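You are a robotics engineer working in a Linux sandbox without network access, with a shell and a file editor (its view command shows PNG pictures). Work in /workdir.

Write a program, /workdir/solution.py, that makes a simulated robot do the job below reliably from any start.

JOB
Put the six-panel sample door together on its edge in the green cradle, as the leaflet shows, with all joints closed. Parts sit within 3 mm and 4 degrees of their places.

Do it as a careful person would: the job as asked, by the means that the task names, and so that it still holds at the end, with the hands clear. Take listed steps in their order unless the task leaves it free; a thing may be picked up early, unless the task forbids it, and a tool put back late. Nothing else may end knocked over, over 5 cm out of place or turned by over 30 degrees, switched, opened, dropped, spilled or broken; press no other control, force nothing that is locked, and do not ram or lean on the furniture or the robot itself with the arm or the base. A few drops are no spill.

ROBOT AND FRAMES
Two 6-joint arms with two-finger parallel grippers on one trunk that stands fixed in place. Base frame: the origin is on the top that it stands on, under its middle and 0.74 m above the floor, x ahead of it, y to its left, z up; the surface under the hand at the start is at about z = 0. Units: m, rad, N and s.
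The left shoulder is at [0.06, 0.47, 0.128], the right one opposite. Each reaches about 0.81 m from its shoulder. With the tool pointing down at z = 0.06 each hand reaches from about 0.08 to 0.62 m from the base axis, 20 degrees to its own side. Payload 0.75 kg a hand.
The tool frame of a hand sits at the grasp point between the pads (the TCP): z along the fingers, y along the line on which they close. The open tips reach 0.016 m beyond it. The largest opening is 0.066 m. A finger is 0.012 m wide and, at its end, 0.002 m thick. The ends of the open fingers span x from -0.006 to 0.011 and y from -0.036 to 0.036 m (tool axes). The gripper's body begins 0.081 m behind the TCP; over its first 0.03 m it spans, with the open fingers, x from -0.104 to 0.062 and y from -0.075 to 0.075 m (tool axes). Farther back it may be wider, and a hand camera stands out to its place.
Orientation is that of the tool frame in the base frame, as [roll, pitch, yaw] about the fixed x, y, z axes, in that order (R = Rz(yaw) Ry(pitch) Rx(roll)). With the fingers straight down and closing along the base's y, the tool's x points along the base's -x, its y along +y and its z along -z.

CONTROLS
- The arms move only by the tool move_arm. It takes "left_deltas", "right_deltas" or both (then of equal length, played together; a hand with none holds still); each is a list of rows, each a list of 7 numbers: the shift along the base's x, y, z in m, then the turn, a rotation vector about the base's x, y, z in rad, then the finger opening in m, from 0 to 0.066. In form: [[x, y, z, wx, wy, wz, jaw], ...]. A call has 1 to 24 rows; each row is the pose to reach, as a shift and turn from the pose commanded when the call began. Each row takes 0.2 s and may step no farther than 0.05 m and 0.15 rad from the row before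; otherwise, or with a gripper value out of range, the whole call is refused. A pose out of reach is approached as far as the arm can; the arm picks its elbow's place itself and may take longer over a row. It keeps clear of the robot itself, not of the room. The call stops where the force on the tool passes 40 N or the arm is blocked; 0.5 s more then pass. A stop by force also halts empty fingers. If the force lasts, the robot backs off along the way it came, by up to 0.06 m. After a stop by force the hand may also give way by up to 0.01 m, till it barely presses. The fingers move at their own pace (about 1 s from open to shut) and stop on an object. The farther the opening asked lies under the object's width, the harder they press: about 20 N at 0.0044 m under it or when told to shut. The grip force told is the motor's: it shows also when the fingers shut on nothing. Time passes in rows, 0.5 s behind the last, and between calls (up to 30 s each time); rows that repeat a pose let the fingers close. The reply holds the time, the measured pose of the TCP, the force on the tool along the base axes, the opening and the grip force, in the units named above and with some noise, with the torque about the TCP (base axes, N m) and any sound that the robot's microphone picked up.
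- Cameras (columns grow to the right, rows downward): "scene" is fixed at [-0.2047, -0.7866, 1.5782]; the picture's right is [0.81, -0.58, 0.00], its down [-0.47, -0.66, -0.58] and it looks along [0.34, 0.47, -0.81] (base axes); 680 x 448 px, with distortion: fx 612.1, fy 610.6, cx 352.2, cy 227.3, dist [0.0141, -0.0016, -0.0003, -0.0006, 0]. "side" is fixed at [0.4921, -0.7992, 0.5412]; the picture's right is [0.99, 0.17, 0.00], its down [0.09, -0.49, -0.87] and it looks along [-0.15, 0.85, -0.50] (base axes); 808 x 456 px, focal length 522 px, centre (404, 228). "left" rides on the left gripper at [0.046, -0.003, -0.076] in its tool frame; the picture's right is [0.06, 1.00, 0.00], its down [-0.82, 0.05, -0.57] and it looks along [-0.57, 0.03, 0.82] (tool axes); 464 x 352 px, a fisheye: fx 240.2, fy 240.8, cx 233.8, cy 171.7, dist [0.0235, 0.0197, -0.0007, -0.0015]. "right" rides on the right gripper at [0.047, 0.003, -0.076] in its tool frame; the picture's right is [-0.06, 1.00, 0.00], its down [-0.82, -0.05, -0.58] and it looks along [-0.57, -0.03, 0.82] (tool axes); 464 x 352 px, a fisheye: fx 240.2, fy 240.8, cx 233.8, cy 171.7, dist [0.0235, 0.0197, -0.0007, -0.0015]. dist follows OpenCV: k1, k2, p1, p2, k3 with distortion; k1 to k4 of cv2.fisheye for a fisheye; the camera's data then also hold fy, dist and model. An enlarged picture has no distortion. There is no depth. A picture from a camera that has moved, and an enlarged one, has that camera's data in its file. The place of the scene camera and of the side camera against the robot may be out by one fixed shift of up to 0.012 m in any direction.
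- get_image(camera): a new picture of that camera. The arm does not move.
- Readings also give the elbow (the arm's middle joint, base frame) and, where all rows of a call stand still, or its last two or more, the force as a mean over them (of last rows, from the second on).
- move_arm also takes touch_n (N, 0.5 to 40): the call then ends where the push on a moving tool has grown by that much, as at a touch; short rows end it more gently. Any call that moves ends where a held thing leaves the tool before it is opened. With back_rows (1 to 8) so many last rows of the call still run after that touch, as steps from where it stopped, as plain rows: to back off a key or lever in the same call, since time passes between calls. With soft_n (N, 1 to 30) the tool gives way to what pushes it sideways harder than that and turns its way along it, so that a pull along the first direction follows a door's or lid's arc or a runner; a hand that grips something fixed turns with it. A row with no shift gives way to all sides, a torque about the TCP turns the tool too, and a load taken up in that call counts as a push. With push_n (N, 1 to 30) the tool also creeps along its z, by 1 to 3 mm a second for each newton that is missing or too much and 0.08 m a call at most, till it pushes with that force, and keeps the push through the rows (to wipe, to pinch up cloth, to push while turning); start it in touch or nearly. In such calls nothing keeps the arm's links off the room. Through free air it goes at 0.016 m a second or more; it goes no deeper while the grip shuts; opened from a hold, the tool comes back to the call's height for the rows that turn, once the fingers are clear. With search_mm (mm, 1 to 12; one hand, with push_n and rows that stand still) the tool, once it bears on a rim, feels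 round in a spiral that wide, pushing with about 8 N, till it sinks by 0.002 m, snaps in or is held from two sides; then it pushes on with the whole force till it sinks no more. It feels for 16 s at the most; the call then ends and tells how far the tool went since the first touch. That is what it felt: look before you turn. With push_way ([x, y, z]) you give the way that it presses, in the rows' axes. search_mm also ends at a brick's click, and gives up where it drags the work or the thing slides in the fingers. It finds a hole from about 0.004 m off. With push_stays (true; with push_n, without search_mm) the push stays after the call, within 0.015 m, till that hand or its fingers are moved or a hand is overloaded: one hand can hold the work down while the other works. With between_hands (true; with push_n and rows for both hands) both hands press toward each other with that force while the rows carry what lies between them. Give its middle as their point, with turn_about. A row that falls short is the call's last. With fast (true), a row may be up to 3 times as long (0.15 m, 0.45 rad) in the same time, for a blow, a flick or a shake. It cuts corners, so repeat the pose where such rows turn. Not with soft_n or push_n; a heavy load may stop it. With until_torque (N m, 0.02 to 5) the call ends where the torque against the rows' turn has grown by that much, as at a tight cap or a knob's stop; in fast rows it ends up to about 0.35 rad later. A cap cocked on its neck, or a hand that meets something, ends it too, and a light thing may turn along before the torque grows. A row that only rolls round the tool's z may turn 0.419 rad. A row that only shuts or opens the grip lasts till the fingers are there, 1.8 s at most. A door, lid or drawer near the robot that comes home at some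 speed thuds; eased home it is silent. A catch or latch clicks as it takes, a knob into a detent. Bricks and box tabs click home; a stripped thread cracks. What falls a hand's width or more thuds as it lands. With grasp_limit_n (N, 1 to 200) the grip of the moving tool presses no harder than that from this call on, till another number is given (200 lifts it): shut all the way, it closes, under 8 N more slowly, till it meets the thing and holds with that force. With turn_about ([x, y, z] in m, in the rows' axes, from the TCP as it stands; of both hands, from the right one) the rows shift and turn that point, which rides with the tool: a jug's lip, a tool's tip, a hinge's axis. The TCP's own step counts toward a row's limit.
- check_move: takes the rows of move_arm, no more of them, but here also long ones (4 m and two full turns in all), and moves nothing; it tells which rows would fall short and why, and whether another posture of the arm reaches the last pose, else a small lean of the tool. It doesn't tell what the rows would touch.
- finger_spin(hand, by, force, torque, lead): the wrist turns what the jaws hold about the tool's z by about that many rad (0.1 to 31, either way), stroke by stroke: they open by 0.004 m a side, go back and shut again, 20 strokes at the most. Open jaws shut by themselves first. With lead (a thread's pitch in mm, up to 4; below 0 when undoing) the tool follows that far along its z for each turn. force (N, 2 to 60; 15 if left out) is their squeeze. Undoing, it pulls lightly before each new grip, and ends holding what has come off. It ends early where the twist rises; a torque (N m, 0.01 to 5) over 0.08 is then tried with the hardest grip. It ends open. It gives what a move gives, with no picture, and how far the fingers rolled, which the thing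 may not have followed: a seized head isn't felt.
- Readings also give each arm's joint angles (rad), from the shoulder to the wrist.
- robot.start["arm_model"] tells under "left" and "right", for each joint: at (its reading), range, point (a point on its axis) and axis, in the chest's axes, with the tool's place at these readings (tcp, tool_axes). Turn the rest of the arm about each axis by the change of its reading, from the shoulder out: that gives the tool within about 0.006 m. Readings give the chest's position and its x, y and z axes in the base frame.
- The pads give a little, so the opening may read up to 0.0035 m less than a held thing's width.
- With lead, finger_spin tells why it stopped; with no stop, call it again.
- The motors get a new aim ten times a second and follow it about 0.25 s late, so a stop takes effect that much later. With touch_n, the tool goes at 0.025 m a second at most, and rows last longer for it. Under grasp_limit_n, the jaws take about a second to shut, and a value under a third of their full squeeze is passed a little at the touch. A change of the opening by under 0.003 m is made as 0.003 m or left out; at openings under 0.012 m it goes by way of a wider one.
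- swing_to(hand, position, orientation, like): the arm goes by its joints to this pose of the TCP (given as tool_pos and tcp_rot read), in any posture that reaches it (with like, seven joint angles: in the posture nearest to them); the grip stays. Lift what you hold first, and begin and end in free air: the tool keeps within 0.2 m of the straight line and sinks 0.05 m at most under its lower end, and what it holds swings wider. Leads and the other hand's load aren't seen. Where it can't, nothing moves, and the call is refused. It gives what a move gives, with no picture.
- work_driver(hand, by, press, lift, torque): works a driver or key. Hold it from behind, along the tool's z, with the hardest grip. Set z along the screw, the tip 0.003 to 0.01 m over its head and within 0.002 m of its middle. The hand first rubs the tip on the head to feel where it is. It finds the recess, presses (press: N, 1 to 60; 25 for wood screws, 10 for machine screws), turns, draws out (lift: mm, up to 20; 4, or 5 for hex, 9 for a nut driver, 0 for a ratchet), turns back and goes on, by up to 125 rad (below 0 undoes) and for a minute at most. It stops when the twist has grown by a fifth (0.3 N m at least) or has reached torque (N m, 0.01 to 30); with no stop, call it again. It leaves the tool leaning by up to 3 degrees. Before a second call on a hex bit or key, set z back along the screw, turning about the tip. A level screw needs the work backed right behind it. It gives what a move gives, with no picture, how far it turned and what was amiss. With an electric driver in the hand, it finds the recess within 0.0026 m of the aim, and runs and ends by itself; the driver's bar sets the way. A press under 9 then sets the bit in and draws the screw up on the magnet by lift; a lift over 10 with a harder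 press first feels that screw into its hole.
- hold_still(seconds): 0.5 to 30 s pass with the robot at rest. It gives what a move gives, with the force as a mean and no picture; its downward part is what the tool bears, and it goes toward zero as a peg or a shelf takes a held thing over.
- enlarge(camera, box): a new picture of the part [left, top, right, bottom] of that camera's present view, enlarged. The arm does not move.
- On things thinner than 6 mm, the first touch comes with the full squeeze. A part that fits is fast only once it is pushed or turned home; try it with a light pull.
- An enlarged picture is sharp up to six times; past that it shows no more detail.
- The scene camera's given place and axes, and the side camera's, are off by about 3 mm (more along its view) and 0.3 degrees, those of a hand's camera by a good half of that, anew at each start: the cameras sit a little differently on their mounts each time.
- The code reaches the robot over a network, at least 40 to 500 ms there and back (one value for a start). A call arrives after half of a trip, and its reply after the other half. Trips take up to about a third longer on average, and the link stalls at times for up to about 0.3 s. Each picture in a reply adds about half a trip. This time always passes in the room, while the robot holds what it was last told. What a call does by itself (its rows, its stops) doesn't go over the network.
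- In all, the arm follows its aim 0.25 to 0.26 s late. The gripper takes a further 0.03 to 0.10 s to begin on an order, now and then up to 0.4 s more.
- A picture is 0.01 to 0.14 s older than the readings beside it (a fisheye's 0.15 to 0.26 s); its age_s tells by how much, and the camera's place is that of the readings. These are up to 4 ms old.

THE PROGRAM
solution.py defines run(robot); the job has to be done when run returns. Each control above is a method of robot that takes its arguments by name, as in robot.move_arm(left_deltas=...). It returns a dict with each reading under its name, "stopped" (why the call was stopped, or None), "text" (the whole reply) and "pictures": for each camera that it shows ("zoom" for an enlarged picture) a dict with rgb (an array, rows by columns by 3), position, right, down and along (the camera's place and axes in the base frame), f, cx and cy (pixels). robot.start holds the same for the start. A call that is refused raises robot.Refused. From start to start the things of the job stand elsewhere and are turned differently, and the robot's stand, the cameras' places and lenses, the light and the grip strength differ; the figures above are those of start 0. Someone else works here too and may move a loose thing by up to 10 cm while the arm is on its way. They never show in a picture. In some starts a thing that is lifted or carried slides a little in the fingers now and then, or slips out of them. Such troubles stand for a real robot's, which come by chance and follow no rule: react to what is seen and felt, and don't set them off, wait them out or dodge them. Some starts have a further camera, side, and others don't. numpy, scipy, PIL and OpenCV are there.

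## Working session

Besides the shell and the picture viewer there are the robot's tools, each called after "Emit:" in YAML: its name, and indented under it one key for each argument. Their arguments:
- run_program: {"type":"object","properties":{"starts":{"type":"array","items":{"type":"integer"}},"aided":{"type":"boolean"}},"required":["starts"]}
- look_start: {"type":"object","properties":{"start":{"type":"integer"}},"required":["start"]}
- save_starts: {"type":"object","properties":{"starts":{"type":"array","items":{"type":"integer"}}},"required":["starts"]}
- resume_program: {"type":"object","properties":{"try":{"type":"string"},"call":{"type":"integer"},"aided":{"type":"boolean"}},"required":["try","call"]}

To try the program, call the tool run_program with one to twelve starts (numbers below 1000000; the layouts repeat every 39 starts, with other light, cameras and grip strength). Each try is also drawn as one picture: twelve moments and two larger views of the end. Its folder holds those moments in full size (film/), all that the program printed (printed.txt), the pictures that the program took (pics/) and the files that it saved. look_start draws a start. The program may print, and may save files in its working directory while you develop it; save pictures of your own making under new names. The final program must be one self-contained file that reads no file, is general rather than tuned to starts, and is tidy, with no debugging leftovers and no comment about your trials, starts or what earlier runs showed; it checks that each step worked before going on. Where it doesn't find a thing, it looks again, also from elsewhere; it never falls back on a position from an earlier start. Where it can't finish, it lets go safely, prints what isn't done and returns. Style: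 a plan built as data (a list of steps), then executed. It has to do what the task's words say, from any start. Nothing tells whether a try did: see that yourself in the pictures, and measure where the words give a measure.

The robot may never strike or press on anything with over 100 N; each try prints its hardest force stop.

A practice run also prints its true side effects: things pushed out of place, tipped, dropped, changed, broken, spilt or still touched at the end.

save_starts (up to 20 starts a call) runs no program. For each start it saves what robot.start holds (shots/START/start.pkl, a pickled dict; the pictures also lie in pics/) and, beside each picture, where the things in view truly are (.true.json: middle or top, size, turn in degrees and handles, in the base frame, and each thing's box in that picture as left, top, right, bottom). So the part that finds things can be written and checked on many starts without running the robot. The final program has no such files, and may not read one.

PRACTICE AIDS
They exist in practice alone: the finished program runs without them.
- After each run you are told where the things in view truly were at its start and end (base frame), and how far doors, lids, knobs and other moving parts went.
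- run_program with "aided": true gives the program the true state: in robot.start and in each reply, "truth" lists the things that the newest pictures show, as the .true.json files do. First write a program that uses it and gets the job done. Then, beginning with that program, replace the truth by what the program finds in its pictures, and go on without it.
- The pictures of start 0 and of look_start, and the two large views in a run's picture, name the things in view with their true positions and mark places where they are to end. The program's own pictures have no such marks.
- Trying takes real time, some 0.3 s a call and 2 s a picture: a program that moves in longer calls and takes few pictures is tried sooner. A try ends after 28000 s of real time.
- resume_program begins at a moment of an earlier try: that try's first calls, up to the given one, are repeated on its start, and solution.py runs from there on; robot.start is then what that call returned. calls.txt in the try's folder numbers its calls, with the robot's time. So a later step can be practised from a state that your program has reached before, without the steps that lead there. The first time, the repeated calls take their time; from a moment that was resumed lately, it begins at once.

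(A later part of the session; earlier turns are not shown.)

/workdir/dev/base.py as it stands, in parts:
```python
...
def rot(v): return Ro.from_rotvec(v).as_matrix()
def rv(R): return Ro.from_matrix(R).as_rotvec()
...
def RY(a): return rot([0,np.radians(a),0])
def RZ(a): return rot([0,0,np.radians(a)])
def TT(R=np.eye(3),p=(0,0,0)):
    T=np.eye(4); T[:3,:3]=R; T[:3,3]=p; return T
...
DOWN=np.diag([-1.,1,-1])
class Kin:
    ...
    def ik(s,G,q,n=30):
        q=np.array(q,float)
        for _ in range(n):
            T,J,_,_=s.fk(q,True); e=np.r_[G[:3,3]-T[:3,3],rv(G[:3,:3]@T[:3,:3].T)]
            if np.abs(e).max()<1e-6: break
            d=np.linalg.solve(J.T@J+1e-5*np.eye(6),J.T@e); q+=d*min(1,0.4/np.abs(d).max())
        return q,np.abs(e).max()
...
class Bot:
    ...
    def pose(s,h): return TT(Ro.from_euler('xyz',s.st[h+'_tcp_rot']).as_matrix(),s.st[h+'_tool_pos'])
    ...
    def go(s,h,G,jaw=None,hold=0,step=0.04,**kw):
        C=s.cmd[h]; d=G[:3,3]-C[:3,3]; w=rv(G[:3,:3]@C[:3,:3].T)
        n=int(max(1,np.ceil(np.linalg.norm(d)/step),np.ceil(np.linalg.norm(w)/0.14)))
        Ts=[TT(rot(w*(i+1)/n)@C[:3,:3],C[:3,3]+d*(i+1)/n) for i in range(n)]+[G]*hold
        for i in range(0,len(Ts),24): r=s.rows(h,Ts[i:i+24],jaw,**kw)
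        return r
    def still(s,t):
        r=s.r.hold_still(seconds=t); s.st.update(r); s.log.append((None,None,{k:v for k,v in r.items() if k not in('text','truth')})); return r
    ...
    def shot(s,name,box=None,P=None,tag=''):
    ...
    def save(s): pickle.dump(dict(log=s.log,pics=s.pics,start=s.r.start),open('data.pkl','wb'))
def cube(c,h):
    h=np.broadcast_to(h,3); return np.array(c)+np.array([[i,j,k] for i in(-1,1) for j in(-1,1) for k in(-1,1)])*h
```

Emit:
run_program:
  starts: [0]

```text
start 0: the program ran to its end; ended at 380 s after 346 calls; force stops 0; side effects: none; picture: runs/006_start0/film.png
truly, at the start (base frame, m): door stile middle [0.21, 0.015, 0.01], turned -96.0 degrees; door stile middle [0.308, 0.023, 0.01], turned -95.0 degrees; end rail middle [0.329, 0.29, 0.01], turned -93.0 degrees; middle rail middle [0.405, 0.41, 0.01], turned -96.0 degrees; middle rail middle [0.209, 0.345, 0.01], turned -89.0 degrees; end rail middle [0.252, 0.512, 0.01], turned -109.0 degrees; long muntin middle [0.66, 0.423, 0.012], turned 118.0 degrees; short muntin middle [0.495, 0.569, 0.012], turned 85.0 degrees; long muntin middle [0.521, -0.039, 0.012], turned -99.0 degrees; large door panel middle [0.276, -0.302, 0.042], turned -88.0 degrees; small door panel middle [0.181, -0.306, 0.042], turned -88.0 degrees; large door panel middle [0.228, -0.304, 0.042], turned -88.0 degrees; large door panel middle [0.519, -0.332, 0.042], turned -90.0 degrees; small door panel middle [0.567, -0.333, 0.042], turned -90.0 degrees; large door panel middle [0.471, -0.332, 0.042], turned -90.0 degrees; panel rest middle [0.228, -0.304, 0.01], turned -88.0 degrees
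truly, at the end (base frame, m): door stile middle [0.21, 0.015, 0.01], turned -96.0 degrees; door stile middle [0.308, 0.023, 0.01], turned -95.0 degrees; end rail middle [0.329, 0.29, 0.01], turned -93.0 degrees; middle rail middle [0.405, 0.41, 0.01], turned -96.0 degrees; middle rail middle [0.209, 0.345, 0.01], turned -89.0 degrees; end rail middle [0.252, 0.512, 0.01], turned -109.0 degrees; long muntin middle [0.66, 0.423, 0.012], turned 118.0 degrees; short muntin middle [0.495, 0.569, 0.012], turned 85.0 degrees; long muntin middle [0.521, -0.039, 0.012], turned -99.0 degrees; large door panel middle [0.276, -0.302, 0.042], turned -88.0 degrees; small door panel middle [0.181, -0.306, 0.042], turned -88.0 degrees; large door panel middle [0.228, -0.304, 0.042], turned -88.0 degrees; large door panel middle [0.519, -0.332, 0.042], turned -90.0 degrees; small door panel middle [0.567, -0.333, 0.042], turned -90.0 degrees; large door panel middle [0.471, -0.332, 0.042], turned -90.0 degrees; panel rest middle [0.228, -0.304, 0.01], turned -88.0 degrees
2 [-1.4  0.5 -4.6] [ 6.  7. -2.] [ 1.1  2.6  9.2  1.4 -6.1 -1.9] [0.3, -1.8, -0.2] [ 0.1 -0.3  0.8]
ax1 -0.002 [-1.6  2.6 -4.5] [ 6.  7. -2.] [-2.3 -2.1 16.   1.4 -6.2 -5.3] [1.1, -0.4, -0.6] [ 0.  -0.1  0.7]
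ax1 -0.002 [-0.8  3.7 -2.3] [ 2.  5. -2.] [-5.6 -6.8 15.8  1.4 -5.4 -8.6] [-0.5, 1.1, -0.8] [ 0.1 -0.   0.5]
ax1 -0.002 [-0.4  4.2  0.1] [-2.  1. -2.] [ -7.9 -11.5  14.7   1.4  -3.6  -9.9] [-1.0, 1.3, -0.9] [0.3 0.3 0.5]
ax1 -0.002 [-0.5  4.   0.3] [-2.  0. -2.] [ -7.2 -12.2  16.7   1.4  -5.8 -10.2] [-1.4, 1.8, -0.7] [0.1 0.3 0. ]
ax1 -0.002 [-1.2  4.1  0.2] [-4.  0. -2.] [ -5.4 -14.   19.7   1.4  -8.   -7.4] [-1.4, 3.2, -0.6] [ 0.1 -0.   0. ]
ax1 -0.002 [-0.3  4.3  0.4] [-4.  0. -2.] [ -6.7 -12.8  17.8   1.4  -7.3  -9.7] [-2.1, 2.3, -0.1] [-0.2 -0.1 -0.1]
ax1 -0.002 [-0.9  4.2  0.3] [-4.  0. -2.] [ -6.9 -14.6  19.9   1.4  -7.6  -8.9] [-1.7, 2.1, -0.6] [0.2 0.4 0.2]
ax1 -0.020 [-2.7  3.8  0.9] [-2.  0. -6.] [ -2.9 -17.5  23.8   1.4  -6.6  -6.9] [-2.4, 2.3, -1.6] [ 0.2  0.5 -0.1]
ax1 +0.020 [-1.9 -2.  -4.4] [6. 7. 2.] [ 6.1  8.4  2.9  1.4 -2.6  7.1] [2.9, -2.0, -0.9] [-0.2 -0.  -0.1]
ax2 +0.020 [-2.8 -0.2 -8.9] [13. 14. -2.] [ 4.1 10.6 14.6  1.4 -6.5  1.1] [-0.7, -0.5, -1.3] [ 0.1 -0.  -0.1]
ax2 +0.002 [-2.6 -0.1 -8.7] [13. 16. -2.] [ 4.1 11.3 13.3  1.4 -3.9  1.1] [0.3, -0.8, -0.7] [-0.2 -0.  -0.2]
ax2 +0.002 [-2.4 -0.6 -7.1] [13. 14. -2.] [ 4.1  9.9  8.1  1.4 -1.3  1.1] [-1.2, 0.6, -1.1] [ 0.1 -0.   0.4]
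ax2 -0.002 [-1.5 -1.4 -5.1] [ 7. 11. -2.] [4.1 9.3 2.3 1.4 1.1 1.1] [1.6, -2.0, -0.4] [-0.2  0.2  0.3]
ax2 -0.002 [-0.7 -2.1 -2.8] [ 4.  5. -2.] [ 4.1  8.6 -3.4  1.4  0.5  1.1] [2.2, -1.9, -0.2] [-0.1 -0.1  0. ]
ax2 -0.002 [-0.2 -2.3 -2.2] [ 2.  4. -2.] [ 4.1  7.9 -5.   1.4 -0.1  1.1] [1.8, -0.8, 0.7] [-0.2 -0.2  0.2]
ax2 -0.002 [-0.7 -1.8 -2.6] [ 2.  5. -2.] [ 2.1  7.1 -2.6  1.4 -0.8  1.1] [1.6, -2.3, 0.4] [0.6 0.2 0.3]
ax2 -0.002 [-0.6 -1.9 -1.9] [ 2.  4. -2.] [ 2.1  6.3 -4.1  1.4  0.5  1.1] [1.4, -1.5, 0.9] [0.5 0.3 0.4]
ax2 -0.002 [-0.8 -1.7 -1.9] [ 2.  4. -2.] [ 2.1  5.4 -0.6  1.4 -0.1  1.1] [1.0, -2.1, 0.4] [ 0.2  0.6 -0.3]
ax2 -0.002 [-0.7 -1.7 -1.4] [ 0.  2. -2.] [ 2.1  4.5 -3.   1.4 -0.8  1.1] [0.7, -1.7, 0.4] [0.6 0.1 0.3]
ax2 -0.002 [-0.5 -1.8 -0.8] [-2.  2. -2.] [ 2.1  3.6 -3.3  1.4 -1.6  1.1] [1.5, -0.8, 1.0] [0.5 0.1 0.2]
ax2 -0.020 [-1.1 -1.1  2.6] [-7. -4. -2.] [ 2.1 -8.   2.3  1.4 -3.5  1.2] [0.2, -0.6, 0.9] [0.3 0.2 0.3]
ax2 +0.020 [-3.3  1.1 -7.6] [ 9. 12. -2.] [  2.1   3.6  19.7   2.4 -10.6   1.1] [0.7, 0.2, -0.6] [ 0.5 -0.2  0.2]
```

```bash
cd /workdir; d=$(ls -d runs/* | tail -1); echo $d; cut -c1-200 $d/printed.txt
```

```text
runs/006_start0
go [-2.3 -0.6  5.5] [-7. -3. -2.] [  2.3 -11.3  -2.    2.4   6.1   0.3] [-0.4, 0.0, 1.0] [0.5 0.3 0.1]
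still0.5 [-1.6 -0.3  4.3] [-7. -5. -2.] [  2.3 -11.3   2.    1.4   0.1   0.3] [-0.1, 0.5, 0.8] [ 0.1 -0.   0.1]
still1 [-1.6 -0.1  4. ] [-7. -5. -2.] [  2.3 -11.3   4.    1.4  -0.9   0.3] [0.8, -1.0, 0.6] [-0.1  0.  -0.2]
still2 [-2.  -0.3  3.7] [-6. -5. -2.] [  2.3 -11.3   4.    1.4  -0.9   0.3] [0.3, 0.4, 1.0] [0.3 0.2 0.1]
still4 [-2.   0.1  3.1] [-6. -3. -2.] [  2.3 -10.3   5.    1.4  -0.9   0.3] [-0.2, 0.2, 0.2] [ 0.2 -0.  -0.1]
still8 [-2.   0.4  2.2] [-4. -2. -2.] [  2.3 -10.3   7.   -0.6  -0.9   0.3] [-0.7, 0.9, 0.3] [0.1 0.3 0.2]
ax0 +0.020 [-2.6  1.1 -0.3] [0. 0. 2.] [ 1.6 -9.3 15.1 -0.6 -6.1  4.6] [-2.0, 1.5, -0.1] [0.3 0.4 0. ]
ax0 +0.002 [-3.6  0.1 -0.7] [ 0. -0. -1.] [ 4.7 -9.3 15.7 -0.6 -6.7  3.7] [-2.2, 2.1, -0.4] [0.3 0.4 0.2]
ax0 +0.002 [-2.9  0.2 -0.4] [ 0. -0. -2.] [ 4.8 -8.3 14.4 -0.6 -6.4  1.8] [-1.8, 1.3, -0.4] [-0.2  0.  -0.1]
ax0 -0.002 [-0.8  0.2 -0.2] [ 0. -0. -2.] [ 1.7 -2.3  4.7 -0.6 -1.7 -1.3] [0.7, -0.5, 0.6] [-0.3 -0.1 -0.2]
ax0 -0.002 [ 0.8  0.4 -1.2] [ 2.  2. -2.] [-1.4  2.7  1.1 -0.6 -1.1 -4.4] [0.4, -0.8, -0.3] [-0.3  0.1 -0.3]
ax0 -0.002 [ 2.   1.3 -3.6] [ 4.  3. -2.] [-4.6  7.6  0.6 -0.6 -1.5 -7.6] [0.8, -2.2, -0.7] [-0.2  0.  -0. ]
ax0 -0.002 [ 2.   1.3 -5.4] [ 7.  7. -2.] [-6.7 12.5  0.2 -0.6 -1.  -6.7] [2.2, -2.5, 0.2] [ 0.5  0.6 -0.3]
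ax0 -0.002 [ 2.   1.7 -5.9] [ 7.  9. -2.] [-5.9 12.4  2.8  1.4 -3.5 -6.9] [3.4, -2.2, 0.2] [-0.1 -0.2 -0.5]
ax0 -0.002 [ 1.8  1.  -5.9] [ 7.  7. -2.] [-6.1 12.2  0.5  1.4 -3.  -6.1] [1.8, -1.8, 0.0] [0.5 0.2 0.3]
ax0 -0.002 [ 1.9  2.1 -5.6] [ 7.  7. -2.] [-7.3 10.   4.2  1.4 -4.6 -8.3] [2.8, -1.7, -0.2] [ 0.3 -0.1 -0.1]
ax0 -0.002 [ 1.5  1.5 -5.5] [ 7.  7. -2.] [-5.5  9.8  4.1  1.4 -3.2 -7.5] [1.5, -2.8, 0.8] [-0.1  0.2 -0.1]
ax0 -0.020 [ 0.8  0.9 -4.8] [ 5.  7. -6.] [-4.   7.1  5.7  1.4 -4.  -8. ] [2.0, -2.3, -0.5] [-0.1  0.5  0.1]
ax0 +0.020 [-3.1  2.7 -0.4] [-2. -2. -1.] [  0.5 -15.2  25.1   1.4 -10.2   1.5] [-1.1, 0.4, -0.3] [-0.4  0.2 -0.3]
ax1 +0.020 [-1.  -2.  -5.1] [ 6.  7. -0.] [ 4.7 11.9  1.   1.4 -3.2  3.7] [2.4, -1.5, 0.8] [-0.2 -0.1 -0.3]
ax1 +0.002 [-1.6 -1.5 -4.9] [ 6.  7. -2.] [ 4.1  8.6  4.2  1.4 -4.1  2.1] [2.6, -2.3, -0.2] [ 0.1  0.1 -0. ]
ax1 +0.002 [-1.4 -1.6 -4.6] [ 6.  7. -2.] [ 4.4  7.2  2.5  1.4 -4.   1.5] [2.4, -2.5, 0.9] [ 0.1 -0.2  0.8]
ax1 -0.002 [-1.4  0.5 -4.6] [ 6.  7. -2.] [ 1.1  2.6  9.2  1.4 -6.1 -1.9] [0.3, -1.8, -0.2] [ 0.1 -0.3  0.8]
ax1 -0.002 [-1.6  2.6 -4.5] [ 6.  7. -2.] [-2.3 -2.1 16.   1.4 -6.2 -5.3] [1.1, -0.4, -0.6] [ 0.  -0.1  0.7]
ax1 -0.002 [-0.8  3.7 -2.3] [ 2.  5. -2.] [-5.6 -6.8 15.8  1.4 -5.4 -8.6] [-0.5, 1.1, -0.8] [ 0.1 -0.   0.5]
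ax1 -0.002 [-0.4  4.2  0.1] [-2.  1. -2.] [ -7.9 -11.5  14.7   1.4  -3.6  -9.9] [-1.0, 1.3, -0.9] [0.3 0.3 0.5]
ax1 -0.002 [-0.5  4.   0.3] [-2.  0. -2.] [ -7.2 -12.2  16.7   1.4  -5.8 -10.2] [-1.4, 1.8, -0.7] [0.1 0.3 0. ]
ax1 -0.002 [-1.2  4.1  0.2] [-4.  0. -2.] [ -5.4 -14.   19.7   1.4  -8.   -7.4] [-1.4, 3.2, -0.6] [ 0.1 -0.   0. ]
ax1 -0.002 [-0.3  4.3  0.4] [-4.  0. -2.] [ -6.7 -12.8  17.8   1.4  -7.3  -9.7] [-2.1, 2.3, -0.1] [-0.2 -0.1 -0.1]
ax1 -0.002 [-0.9  4.2  0.3] [-4.  0. -2.] [ -6.9 -14.6  19.9   1.4  -7.6  -8.9] [-1.7, 2.1, -0.6] [0.2 0.4 0.2]
ax1 -0.020 [-2.7  3.8  0.9] [-2.  0. -6.] [ -2.9 -17.5  23.8   1.4  -6.6  -6.9] [-2.4, 2.3, -1.6] [ 0.2  0.5 -0.1]
ax1 +0.020 [-1.9 -2.  -4.4] [6. 7. 2.] [ 6.1  8.4  2.9  1.4 -2.6  7.1] [2.9, -2.0, -0.9] [-0.2 -0.  -0.1]
ax2 +0.020 [-2.8 -0.2 -8.9] [13. 14. -2.] [ 4.1 10.6 14.6  1.4 -6.5  1.1] [-0.7, -0.5, -1.3] [ 0.1 -0.  -0.1]
ax2 +0.002 [-2.6 -0.1 -8.7] [13. 16. -2.] [ 4.1 11.3 13.3  1.4 -3.9  1.1] [0.3, -0.8, -0.7] [-0.2 -0.  -0.2]
ax2 +0.002 [-2.4 -0.6 -7.1] [13. 14. -2.] [ 4.1  9.9  8.1  1.4 -1.3  1.1] [-1.2, 0.6, -1.1] [ 0.1 -0.   0.4]
ax2 -0.002 [-1.5 -1.4 -5.1] [ 7. 11. -2.] [4.1 9.3 2.3 1.4 1.1 1.1] [1.6, -2.0, -0.4] [-0.2  0.2  0.3]
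ax2 -0.002 [-0.7 -2.1 -2.8] [ 4.  5. -2.] [ 4.1  8.6 -3.4  1.4  0.5  1.1] [2.2, -1.9, -0.2] [-0.1 -0.1  0. ]
ax2 -0.002 [-0.2 -2.3 -2.2] [ 2.  4. -2.] [ 4.1  7.9 -5.   1.4 -0.1  1.1] [1.8, -0.8, 0.7] [-0.2 -0.2  0.2]
ax2 -0.002 [-0.7 -1.8 -2.6] [ 2.  5. -2.] [ 2.1  7.1 -2.6  1.4 -0.8  1.1] [1.6, -2.3, 0.4] [0.6 0.2 0.3]
ax2 -0.002 [-0.6 -1.9 -1.9] [ 2.  4. -2.] [ 2.1  6.3 -4.1  1.4  0.5  1.1] [1.4, -1.5, 0.9] [0.5 0.3 0.4]
ax2 -0.002 [-0.8 -1.7 -1.9] [ 2.  4. -2.] [ 2.1  5.4 -0.6  1.4 -0.1  1.1] [1.0, -2.1, 0.4] [ 0.2  0.6 -0.3]
ax2 -0.002 [-0.7 -1.7 -1.4] [ 0.  2. -2.] [ 2.1  4.5 -3.   1.4 -0.8  1.1] [0.7, -1.7, 0.4] [0.6 0.1 0.3]
ax2 -0.002 [-0.5 -1.8 -0.8] [-2.  2. -2.] [ 2.1  3.6 -3.3  1.4 -1.6  1.1] [1.5, -0.8, 1.0] [0.5 0.1 0.2]
ax2 -0.020 [-1.1 -1.1  2.6] [-7. -4. -2.] [ 2.1 -8.   2.3  1.4 -3.5  1.2] [0.2, -0.6, 0.9] [0.3 0.2 0.3]
ax2 +0.020 [-3.3  1.1 -7.6] [ 9. 12. -2.] [  2.1   3.6  19.7   2.4 -10.6   1.1] [0.7, 0.2, -0.6] [ 0.5 -0.2  0.2]
```

```bash
cd /workdir; ls runs; cat > dev/sysid.py <<'EOF'
import sys; sys.path.insert(0,'/workdir/dev')
from base import *
from scipy.optimize import least_squares
D=pickle.load(open('runs/006_start0/data.pkl','rb')); K=Kin(D['start'],'left')
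log=[l for l in D['log'] if l[0]!='right']
Q=lambda st: np.array(st['left_joint angles'])[[0,1,3,4,5,6]]
def build(off):
    q=Q(D['start']); seq=[]
    for h,Ts,st in log:
        qs=[]
        for T in (Ts or []):
            q,e=K.ik(TT(T[:3,:3]@rot(off[3:]),T[:3,3]+off[:3]),q); qs.append(q)
        seq.append((qs,Q(st),h))
    return seq
seq=build(np.zeros(6))
np.set_printoptions(linewidth=200,suppress=True,precision=1)
# error q-qc against last movement direction
prev=None; E=[];S=[];kind=[]
for i,(qs,q,h) in enumerate(seq):
    if qs: qc=qs[-1]
    if prev is not None and i>50: E.append(q-qc); S.append(q-prev); kind.append(0 if not qs else (1 if len(qs)==2 and np.allclose(qs[0],qs[1]) else 2))
    prev=q
E=np.array(E)*1e3;S=np.array(S)*1e3;kind=np.array(kind)
for j in range(6):
    for k in(2,1):
        up=(kind==k)&(S[:,j]>2.5); dn=(kind==k)&(S[:,j]<-2.5)
        print(j,k,'up',up.sum(),E[up,j].mean().round(1),E[up,j].std().round(1),'down',dn.sum(),E[dn,j].mean().round(1),E[dn,j].std().round(1))
    print('   creep after big', np.abs(S[kind==0,j]).mean().round(1))
EOF
python3 dev/sysid.py
```

```text
002_start1
004_start1
005_start0
006_start0
0 2 up 29 -1.9 5.5 down 29 2.7 4.9
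0 1 up 68 -4.6 4.9 down 65 4.3 5.5
   creep after big 0.4
1 2 up 26 -17.9 4.5 down 31 -1.6 8.0
1 1 up 61 -15.6 4.6 down 44 2.0 7.3
   creep after big 2.0
2 2 up 30 -4.5 6.3 down 27 19.7 10.4
2 1 up 63 -1.0 5.8 down 78 14.2 6.2
   creep after big 3.4
3 2 up 29 -1.1 6.9 down 29 8.7 8.9
3 1 up 74 1.6 7.5 down 68 7.0 7.0
   creep after big 3.3
4 2 up 29 -6.4 8.6 down 29 5.6 7.7
4 1 up 80 -2.1 7.0 down 80 3.1 6.6
   creep after big 2.8
5 2 up 32 -5.2 9.4 down 25 4.1 7.2
5 1 up 60 -6.2 8.7 down 86 1.5 8.5
   creep after big 1.5
```

```bash
cd /workdir; cat >> dev/sysid.py <<'EOF'
print('---')
# linearised offset: dq = J^-1 [dp, R dw]
def jac(q):
    T,J,_,_=K.fk(q,True); B=np.eye(6); B[3:,3:]=T[:3,:3]; return np.linalg.solve(J,B)
Js=[[jac(q) for q in qs] for qs,_,_ in seq]
def sim(x):
    off=x[:6]*1e-3; d=x[6:12]*1e-3; sag=x[12:18]*1e-3; out=[]; q=Q(D['start'])
    for i,(qs,qm,h) in enumerate(seq):
        for qq,J in zip(qs,Js[i]):
            qc=qq+J@off+sag; q=np.clip(q,qc-d,qc+d)
        if i>50 and (not qs or len(qs)==2): out.append(qm-q)
        q=qm.copy()
    return np.array(out)*1e3
r=least_squares(lambda x: np.r_[sim(x).ravel(),x[12:]*0.5],np.r_[np.zeros(6),6,12,9,2,2,5,np.zeros(6)],loss='soft_l1')
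print(r.x[:6],r.x[6:12],r.x[12:]); e=sim(r.x); print(e.std(0),np.median(np.abs(e),0))
print(e[:24])
EOF
python3 dev/sysid.py | sed -n '/---/,$p'
```

```text
---
[ -1.3  -0.4   8.7  18.6 -12.7   1.3] [4.6 9.4 7.1 3.5 1.9 4.6] [-0.5 15.9  8.1 -0.5 -2.7 -0. ]
[2.1 3.3 3.7 3.3 3.2 3.5] [1.  2.  2.1 2.2 2.  2.1]
[[ 0.   3.  -3.  -2.   2.  -2. ]
 [-1.   0.  -3.2  0.7  3.2 -3.6]
 [ 0.3 -0.6  1.4  3.1 -0.1  2. ]
 [-2.7  3.  -3.8  1.8  1.6 -4.8]
 [ 0.  -2.   6.   2.   0.   0. ]
 [ 0.1  0.8 -2.7 -2.2  2.8  0. ]
 [ 0.2  0.7 -2.9 -2.3  1.2 -0.3]
 [ 0.7 -3.6  0.9 -2.3 -6.7 -0.2]
 [ 0.  -3.  -2.  -5.  -5.   7. ]
 [-1.8  0.6  2.3  3.5 -4.6  0.6]
 [-0.   0.   1.5  3.3 -1.3 -7.2]
 [-1.5  0.   2.9  1.7 -2.6 -2.9]
 [ 1.   0.   0.   0.   0.  -4. ]
 [-0.4 -8.4 -2.2  3.   2.  -0.6]
 [ 5.1 -7.5  1.8 -5.5 -0.1  9.6]
 [-1.8 -4.   4.4  1.3 -3.7 -1.9]
 [ 0.   2.  -2.   0.   1.   0. ]
 [ 2.   0.   0.  -2.3  1.4  0.7]
 [-1.5  0.  -0.8  0.2 -1.7 -2.2]
 [-0.4 -2.  -5.  -4.2  0.5 -0.5]
 [ 0.   2.   0.  -2.  -2.   0. ]
 [-4.8  0.   1.5  2.  -1.3 -6.1]
 [-2.6 -2.5  0.1  0.2 -3.9  0.4]
 [ 0.7  0.  -3.1 -0.7  0.6 -3.6]]
```

```bash
cd /workdir; cat >> dev/base.py <<'EOF'
def lookat(b,h,P,dist,az,tilt):
    """tool turned az about z, leaning so that the view is tilt deg from the vertical"""
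    R=RZ(az)@RY(-(tilt-35))@DOWN; M=b.mount[h]
    cam=np.array(P)-dist*(R@M[:3,2]); return TT(R,cam-R@M[:3,3])
def safe_go(b,h,G,up=0.16):
    C=b.cmd[h]; A=C.copy(); B=G.copy(); A[2,3]=max(A[2,3],up); B[2,3]=max(B[2,3],up)
    q=b.q(h)
    qq,e=b.kin[h].ik(G,q)
    if A[2,3]>C[2,3]: b.go(h,A)
    b.go(h,B); 
    if B[2,3]>G[2,3]: b.go(h,G)
    b.still(0.5)
    print('at',h,np.round((b.pose(h)-G)[:3,3]*1e3),np.round(np.degrees(rv(b.pose(h)[:3,:3]@G[:3,:3].T))))
EOF
cat > solution.py <<'EOF'
import sys; sys.path.insert(0,'/workdir/dev')
from base import *
def run(robot):
    b=Bot(robot); h='left'
    # gripper from the side camera
    for hh in('right',):
        b.go(hh,TT(DOWN,[0.33,-0.25,0.2])); b.still(0.5); b.shot('side',P=cube(b.pose(hh)[:3,3]+[0,0,0.06],[.11,.02,.09]),tag='grip')
        b.go(hh,TT(RZ(90)@DOWN,[0.33,-0.25,0.2])); b.still(0.5); b.shot('side',P=cube(b.pose(hh)[:3,3]+[0,0,0.06],[.11,.02,.09]),tag='grip')
        b.go(hh,TT(RZ(90)@DOWN,[0.33,-0.25,0.2]),jaw=0.014,hold=6); b.shot('side',P=cube(b.pose(hh)[:3,3]+[0,0,0.06],[.11,.02,.09]),tag='grip')
        b.shot(hh,tag='raw14')
        b.go(hh,TT(DOWN,[0.33,-0.25,0.2]),jaw=0.066)
    def views(h,P,lst,tag,r=0.03):
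        for dist,az,tilt in lst:
            safe_go(b,h,lookat(b,h,P,dist,az,tilt)); b.shot(h,P=cube(P,r),tag=tag); b.shot(h,box=[82,20,382,250],tag=tag+'w')
    views('left',[0.27,0.284,0.01],[(0.15,0,5),(0.15,0,45),(0.15,60,45),(0.15,90,55)],'endrail',0.022)
    views('left',[0.43,0.368,0.01],[(0.15,90,55),(0.15,0,5),(0.15,-60,45)],'midrail',0.022)
    views('left',[0.4155,0.19,0.025],[(0.17,-90,45),(0.17,-60,10),(0.17,-20,45)],'cradle',0.035)
    views('left',[0.542,0.376,0.012],[(0.15,0,5),(0.15,16,55),(0.15,-74,55),(0.15,-40,45)],'muntin',0.028)
    b.go('left',TT(DOWN,[0.3,0.3,0.22]))
    views('right',[0.5,-0.285,0.05],[(0.2,0,55),(0.2,50,50),(0.2,86,55),(0.2,86,10)],'panel',0.045)
    views('right',[0.42,-0.2,0.025],[(0.17,90,45),(0.17,60,10),(0.17,20,45)],'cradle',0.035)
    b.save()
EOF
```

```text
(no output)
```

Emit:
run_program:
  starts: [1]
  aided: true

```text
start 1: the program ran to its end; ended at 142 s after 135 calls; force stops 0; side effects: none; picture: runs/007_start1/film.png
truly, at the start (base frame, m): door stile middle [0.206, 0.039, 0.01], turned -99.0 degrees; door stile middle [0.335, -0.007, 0.01], turned -90.0 degrees; end rail middle [0.335, 0.284, 0.01], turned -88.0 degrees; middle rail middle [0.386, 0.432, 0.01], turned -91.0 degrees; middle rail middle [0.361, 0.354, 0.01], turned -78.0 degrees; end rail middle [0.28, 0.491, 0.01], turned -88.0 degrees; long muntin middle [0.526, 0.503, 0.012], turned -55.0 degrees; short muntin middle [0.542, 0.376, 0.012], turned -74.0 degrees; long muntin middle [0.476, 0.147, 0.012], turned 119.0 degrees; large door panel middle [0.324, -0.312, 0.042], turned -83.0 degrees; small door panel middle [0.229, -0.323, 0.042], turned -83.0 degrees; large door panel middle [0.276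, -0.317, 0.042], turned -83.0 degrees; large door panel middle [0.548, -0.289, 0.042], turned -94.0 degrees; small door panel middle [0.596, -0.292, 0.042], turned -94.0 degrees; large door panel middle [0.5, -0.285, 0.042], turned -94.0 degrees; panel rest middle [0.276, -0.317, 0.01], turned -83.0 degrees
truly, at the end (base frame, m): door stile middle [0.206, 0.039, 0.01], turned -99.0 degrees; door stile middle [0.335, -0.007, 0.01], turned -90.0 degrees; end rail middle [0.335, 0.284, 0.01], turned -88.0 degrees; middle rail middle [0.386, 0.432, 0.01], turned -91.0 degrees; middle rail middle [0.361, 0.354, 0.01], turned -78.0 degrees; end rail middle [0.28, 0.491, 0.01], turned -88.0 degrees; long muntin middle [0.526, 0.503, 0.012], turned -55.0 degrees; short muntin middle [0.542, 0.376, 0.012], turned -74.0 degrees; long muntin middle [0.476, 0.147, 0.012], turned 119.0 degrees; large door panel middle [0.324, -0.312, 0.042], turned -83.0 degrees; small door panel middle [0.229, -0.323, 0.042], turned -83.0 degrees; large door panel middle [0.276, -0.317, 0.042], turned -83.0 degrees; large door panel middle [0.548, -0.289, 0.042], turned -94.0 degrees; small door panel middle [0.596, -0.292, 0.042], turned -94.0 degrees; large door panel middle [0.5, -0.285, 0.042], turned -94.0 degrees; panel rest middle [0.276, -0.317, 0.01], turned -83.0 degrees
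at left [ 0. -1.  6.] [-0. -1.  0.]
at left [-1.  2.  7.] [-0. -1.  0.]
at left [ 0. -1.  5.] [ 1. -1. -0.]
at left [-3.  1.  5.] [ 1. -0. -1.]
at left [-0.  0.  4.] [ 1.  0. -1.]
at left [-0. -3.  4.] [-0. -0.  0.]
at left [-3.  0.  6.] [-1.  0. -0.]
at left [-0.  0.  6.] [-0.  1.  0.]
at left [0. 2. 4.] [-1.  1.  0.]
at left [1. 4. 6.] [-0. -0.  0.]
at left [-16. -14.  -5.] [-1. -3. -1.]
at left [-17. -12.   2.] [ 2. -4. -2.]
at left [-17. -17.   3.] [-4. -1. -2.]
at left [-16. -14.   2.] [-3. -3. -2.]
at right [-3. -0.  8.] [ 1. -0.  1.]
at right [-3. -0.  7.] [1. 1. 0.]
at right [ 0. -0.  7.] [1. 2. 0.]
at right [-2. -1.  4.] [ 1.  2. -1.]
at right [-3.  1.  9.] [0. 2. 0.]
at right [ 0. -3.  6.] [ 1.  1. -0.]
at right [-2. -3.  9.] [1. 0. 0.]
```

```bash
cd /workdir; d=$(ls -d runs/* | tail -1); echo $d; cat > dev/pm.py <<'EOF'
import sys,pickle
from PIL import Image,ImageDraw
D=pickle.load(open(sys.argv[1]+'/data.pkl','rb')); cols=int(sys.argv[2])
idx=eval(sys.argv[3]) if len(sys.argv)>3 else range(len(D['pics']))
ims=[]
for i in idx:
    p=D['pics'][i]; m=Image.fromarray(p['rgb']); ImageDraw.Draw(m).text((3,3),f"{i} {p['name']} {p['tag']} f={p['f']}",fill=(255,255,0)); ims.append(m)
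w=max(i.width for i in ims); h=max(i.height for i in ims); rows=(len(ims)+cols-1)//cols
S=Image.new('RGB',(w*cols,h*rows))
for k,m in enumerate(ims): S.paste(m,((k%cols)*w,(k//cols)*h))
if S.width>2000: S=S.resize((2000,int(S.height*2000/S.width)),Image.LANCZOS)
S.save('/tmp/m.png')
EOF
python3 dev/pm.py $d 2 'range(4)'
```

```text
runs/007_start1
```

View /tmp/m.png

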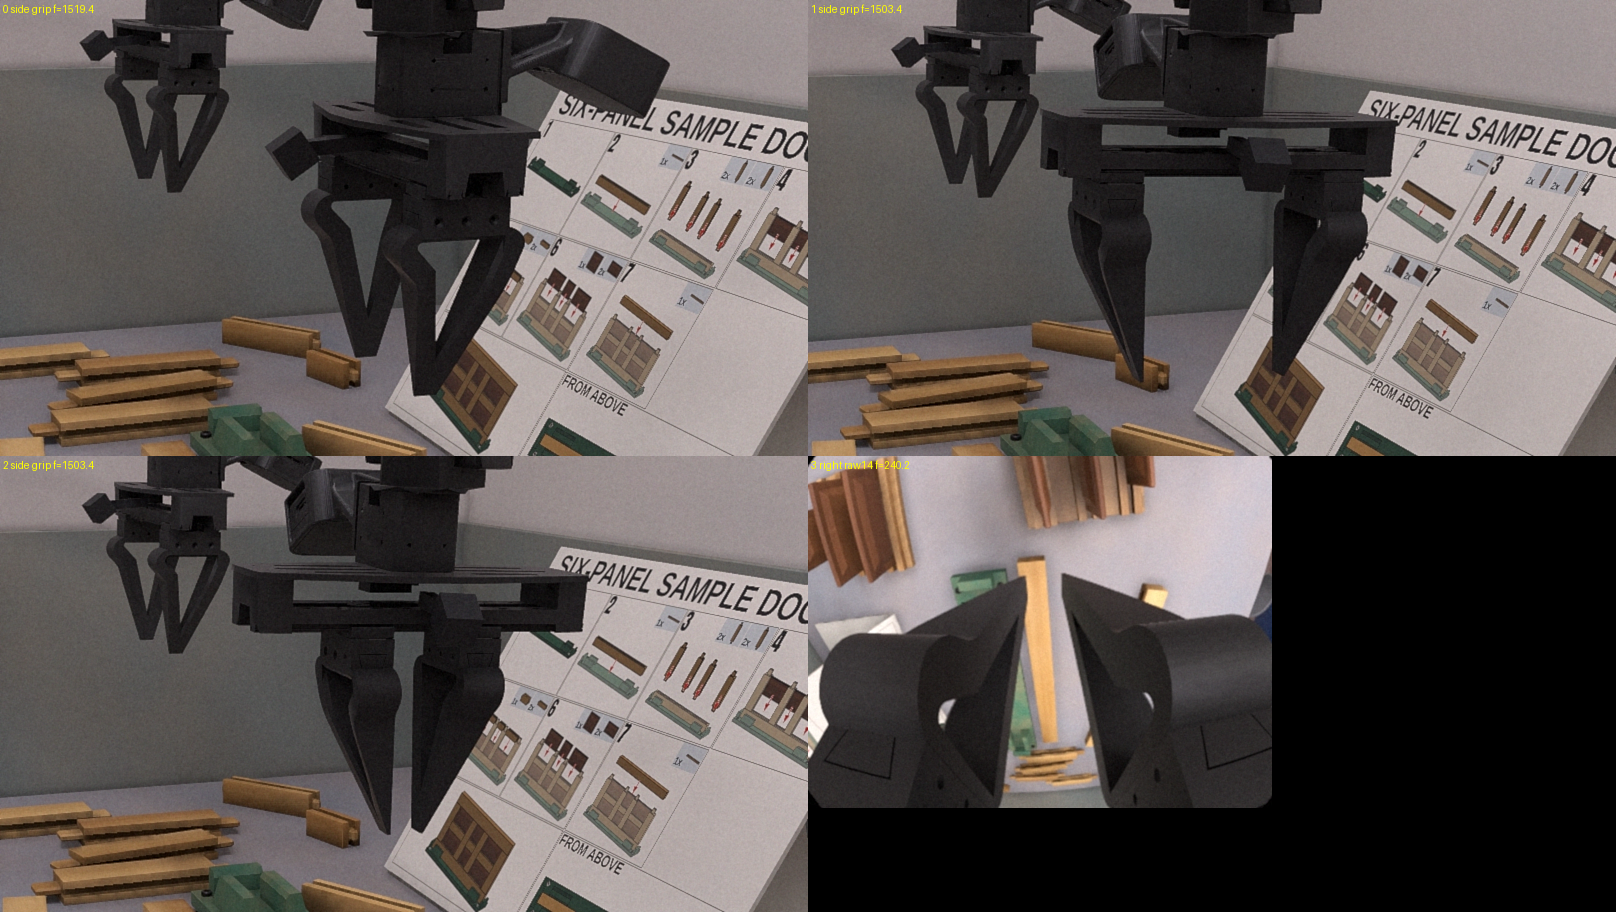

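```bash
cd /workdir; python3 dev/pm.py runs/007_start1 4 'range(4,32,2)'; cp /tmp/m.png /tmp/m1.png;  python3 dev/pm.py runs/007_start1 4 '[32,34,36,38,40,42,44,33]'
```

```text
(no output)
```

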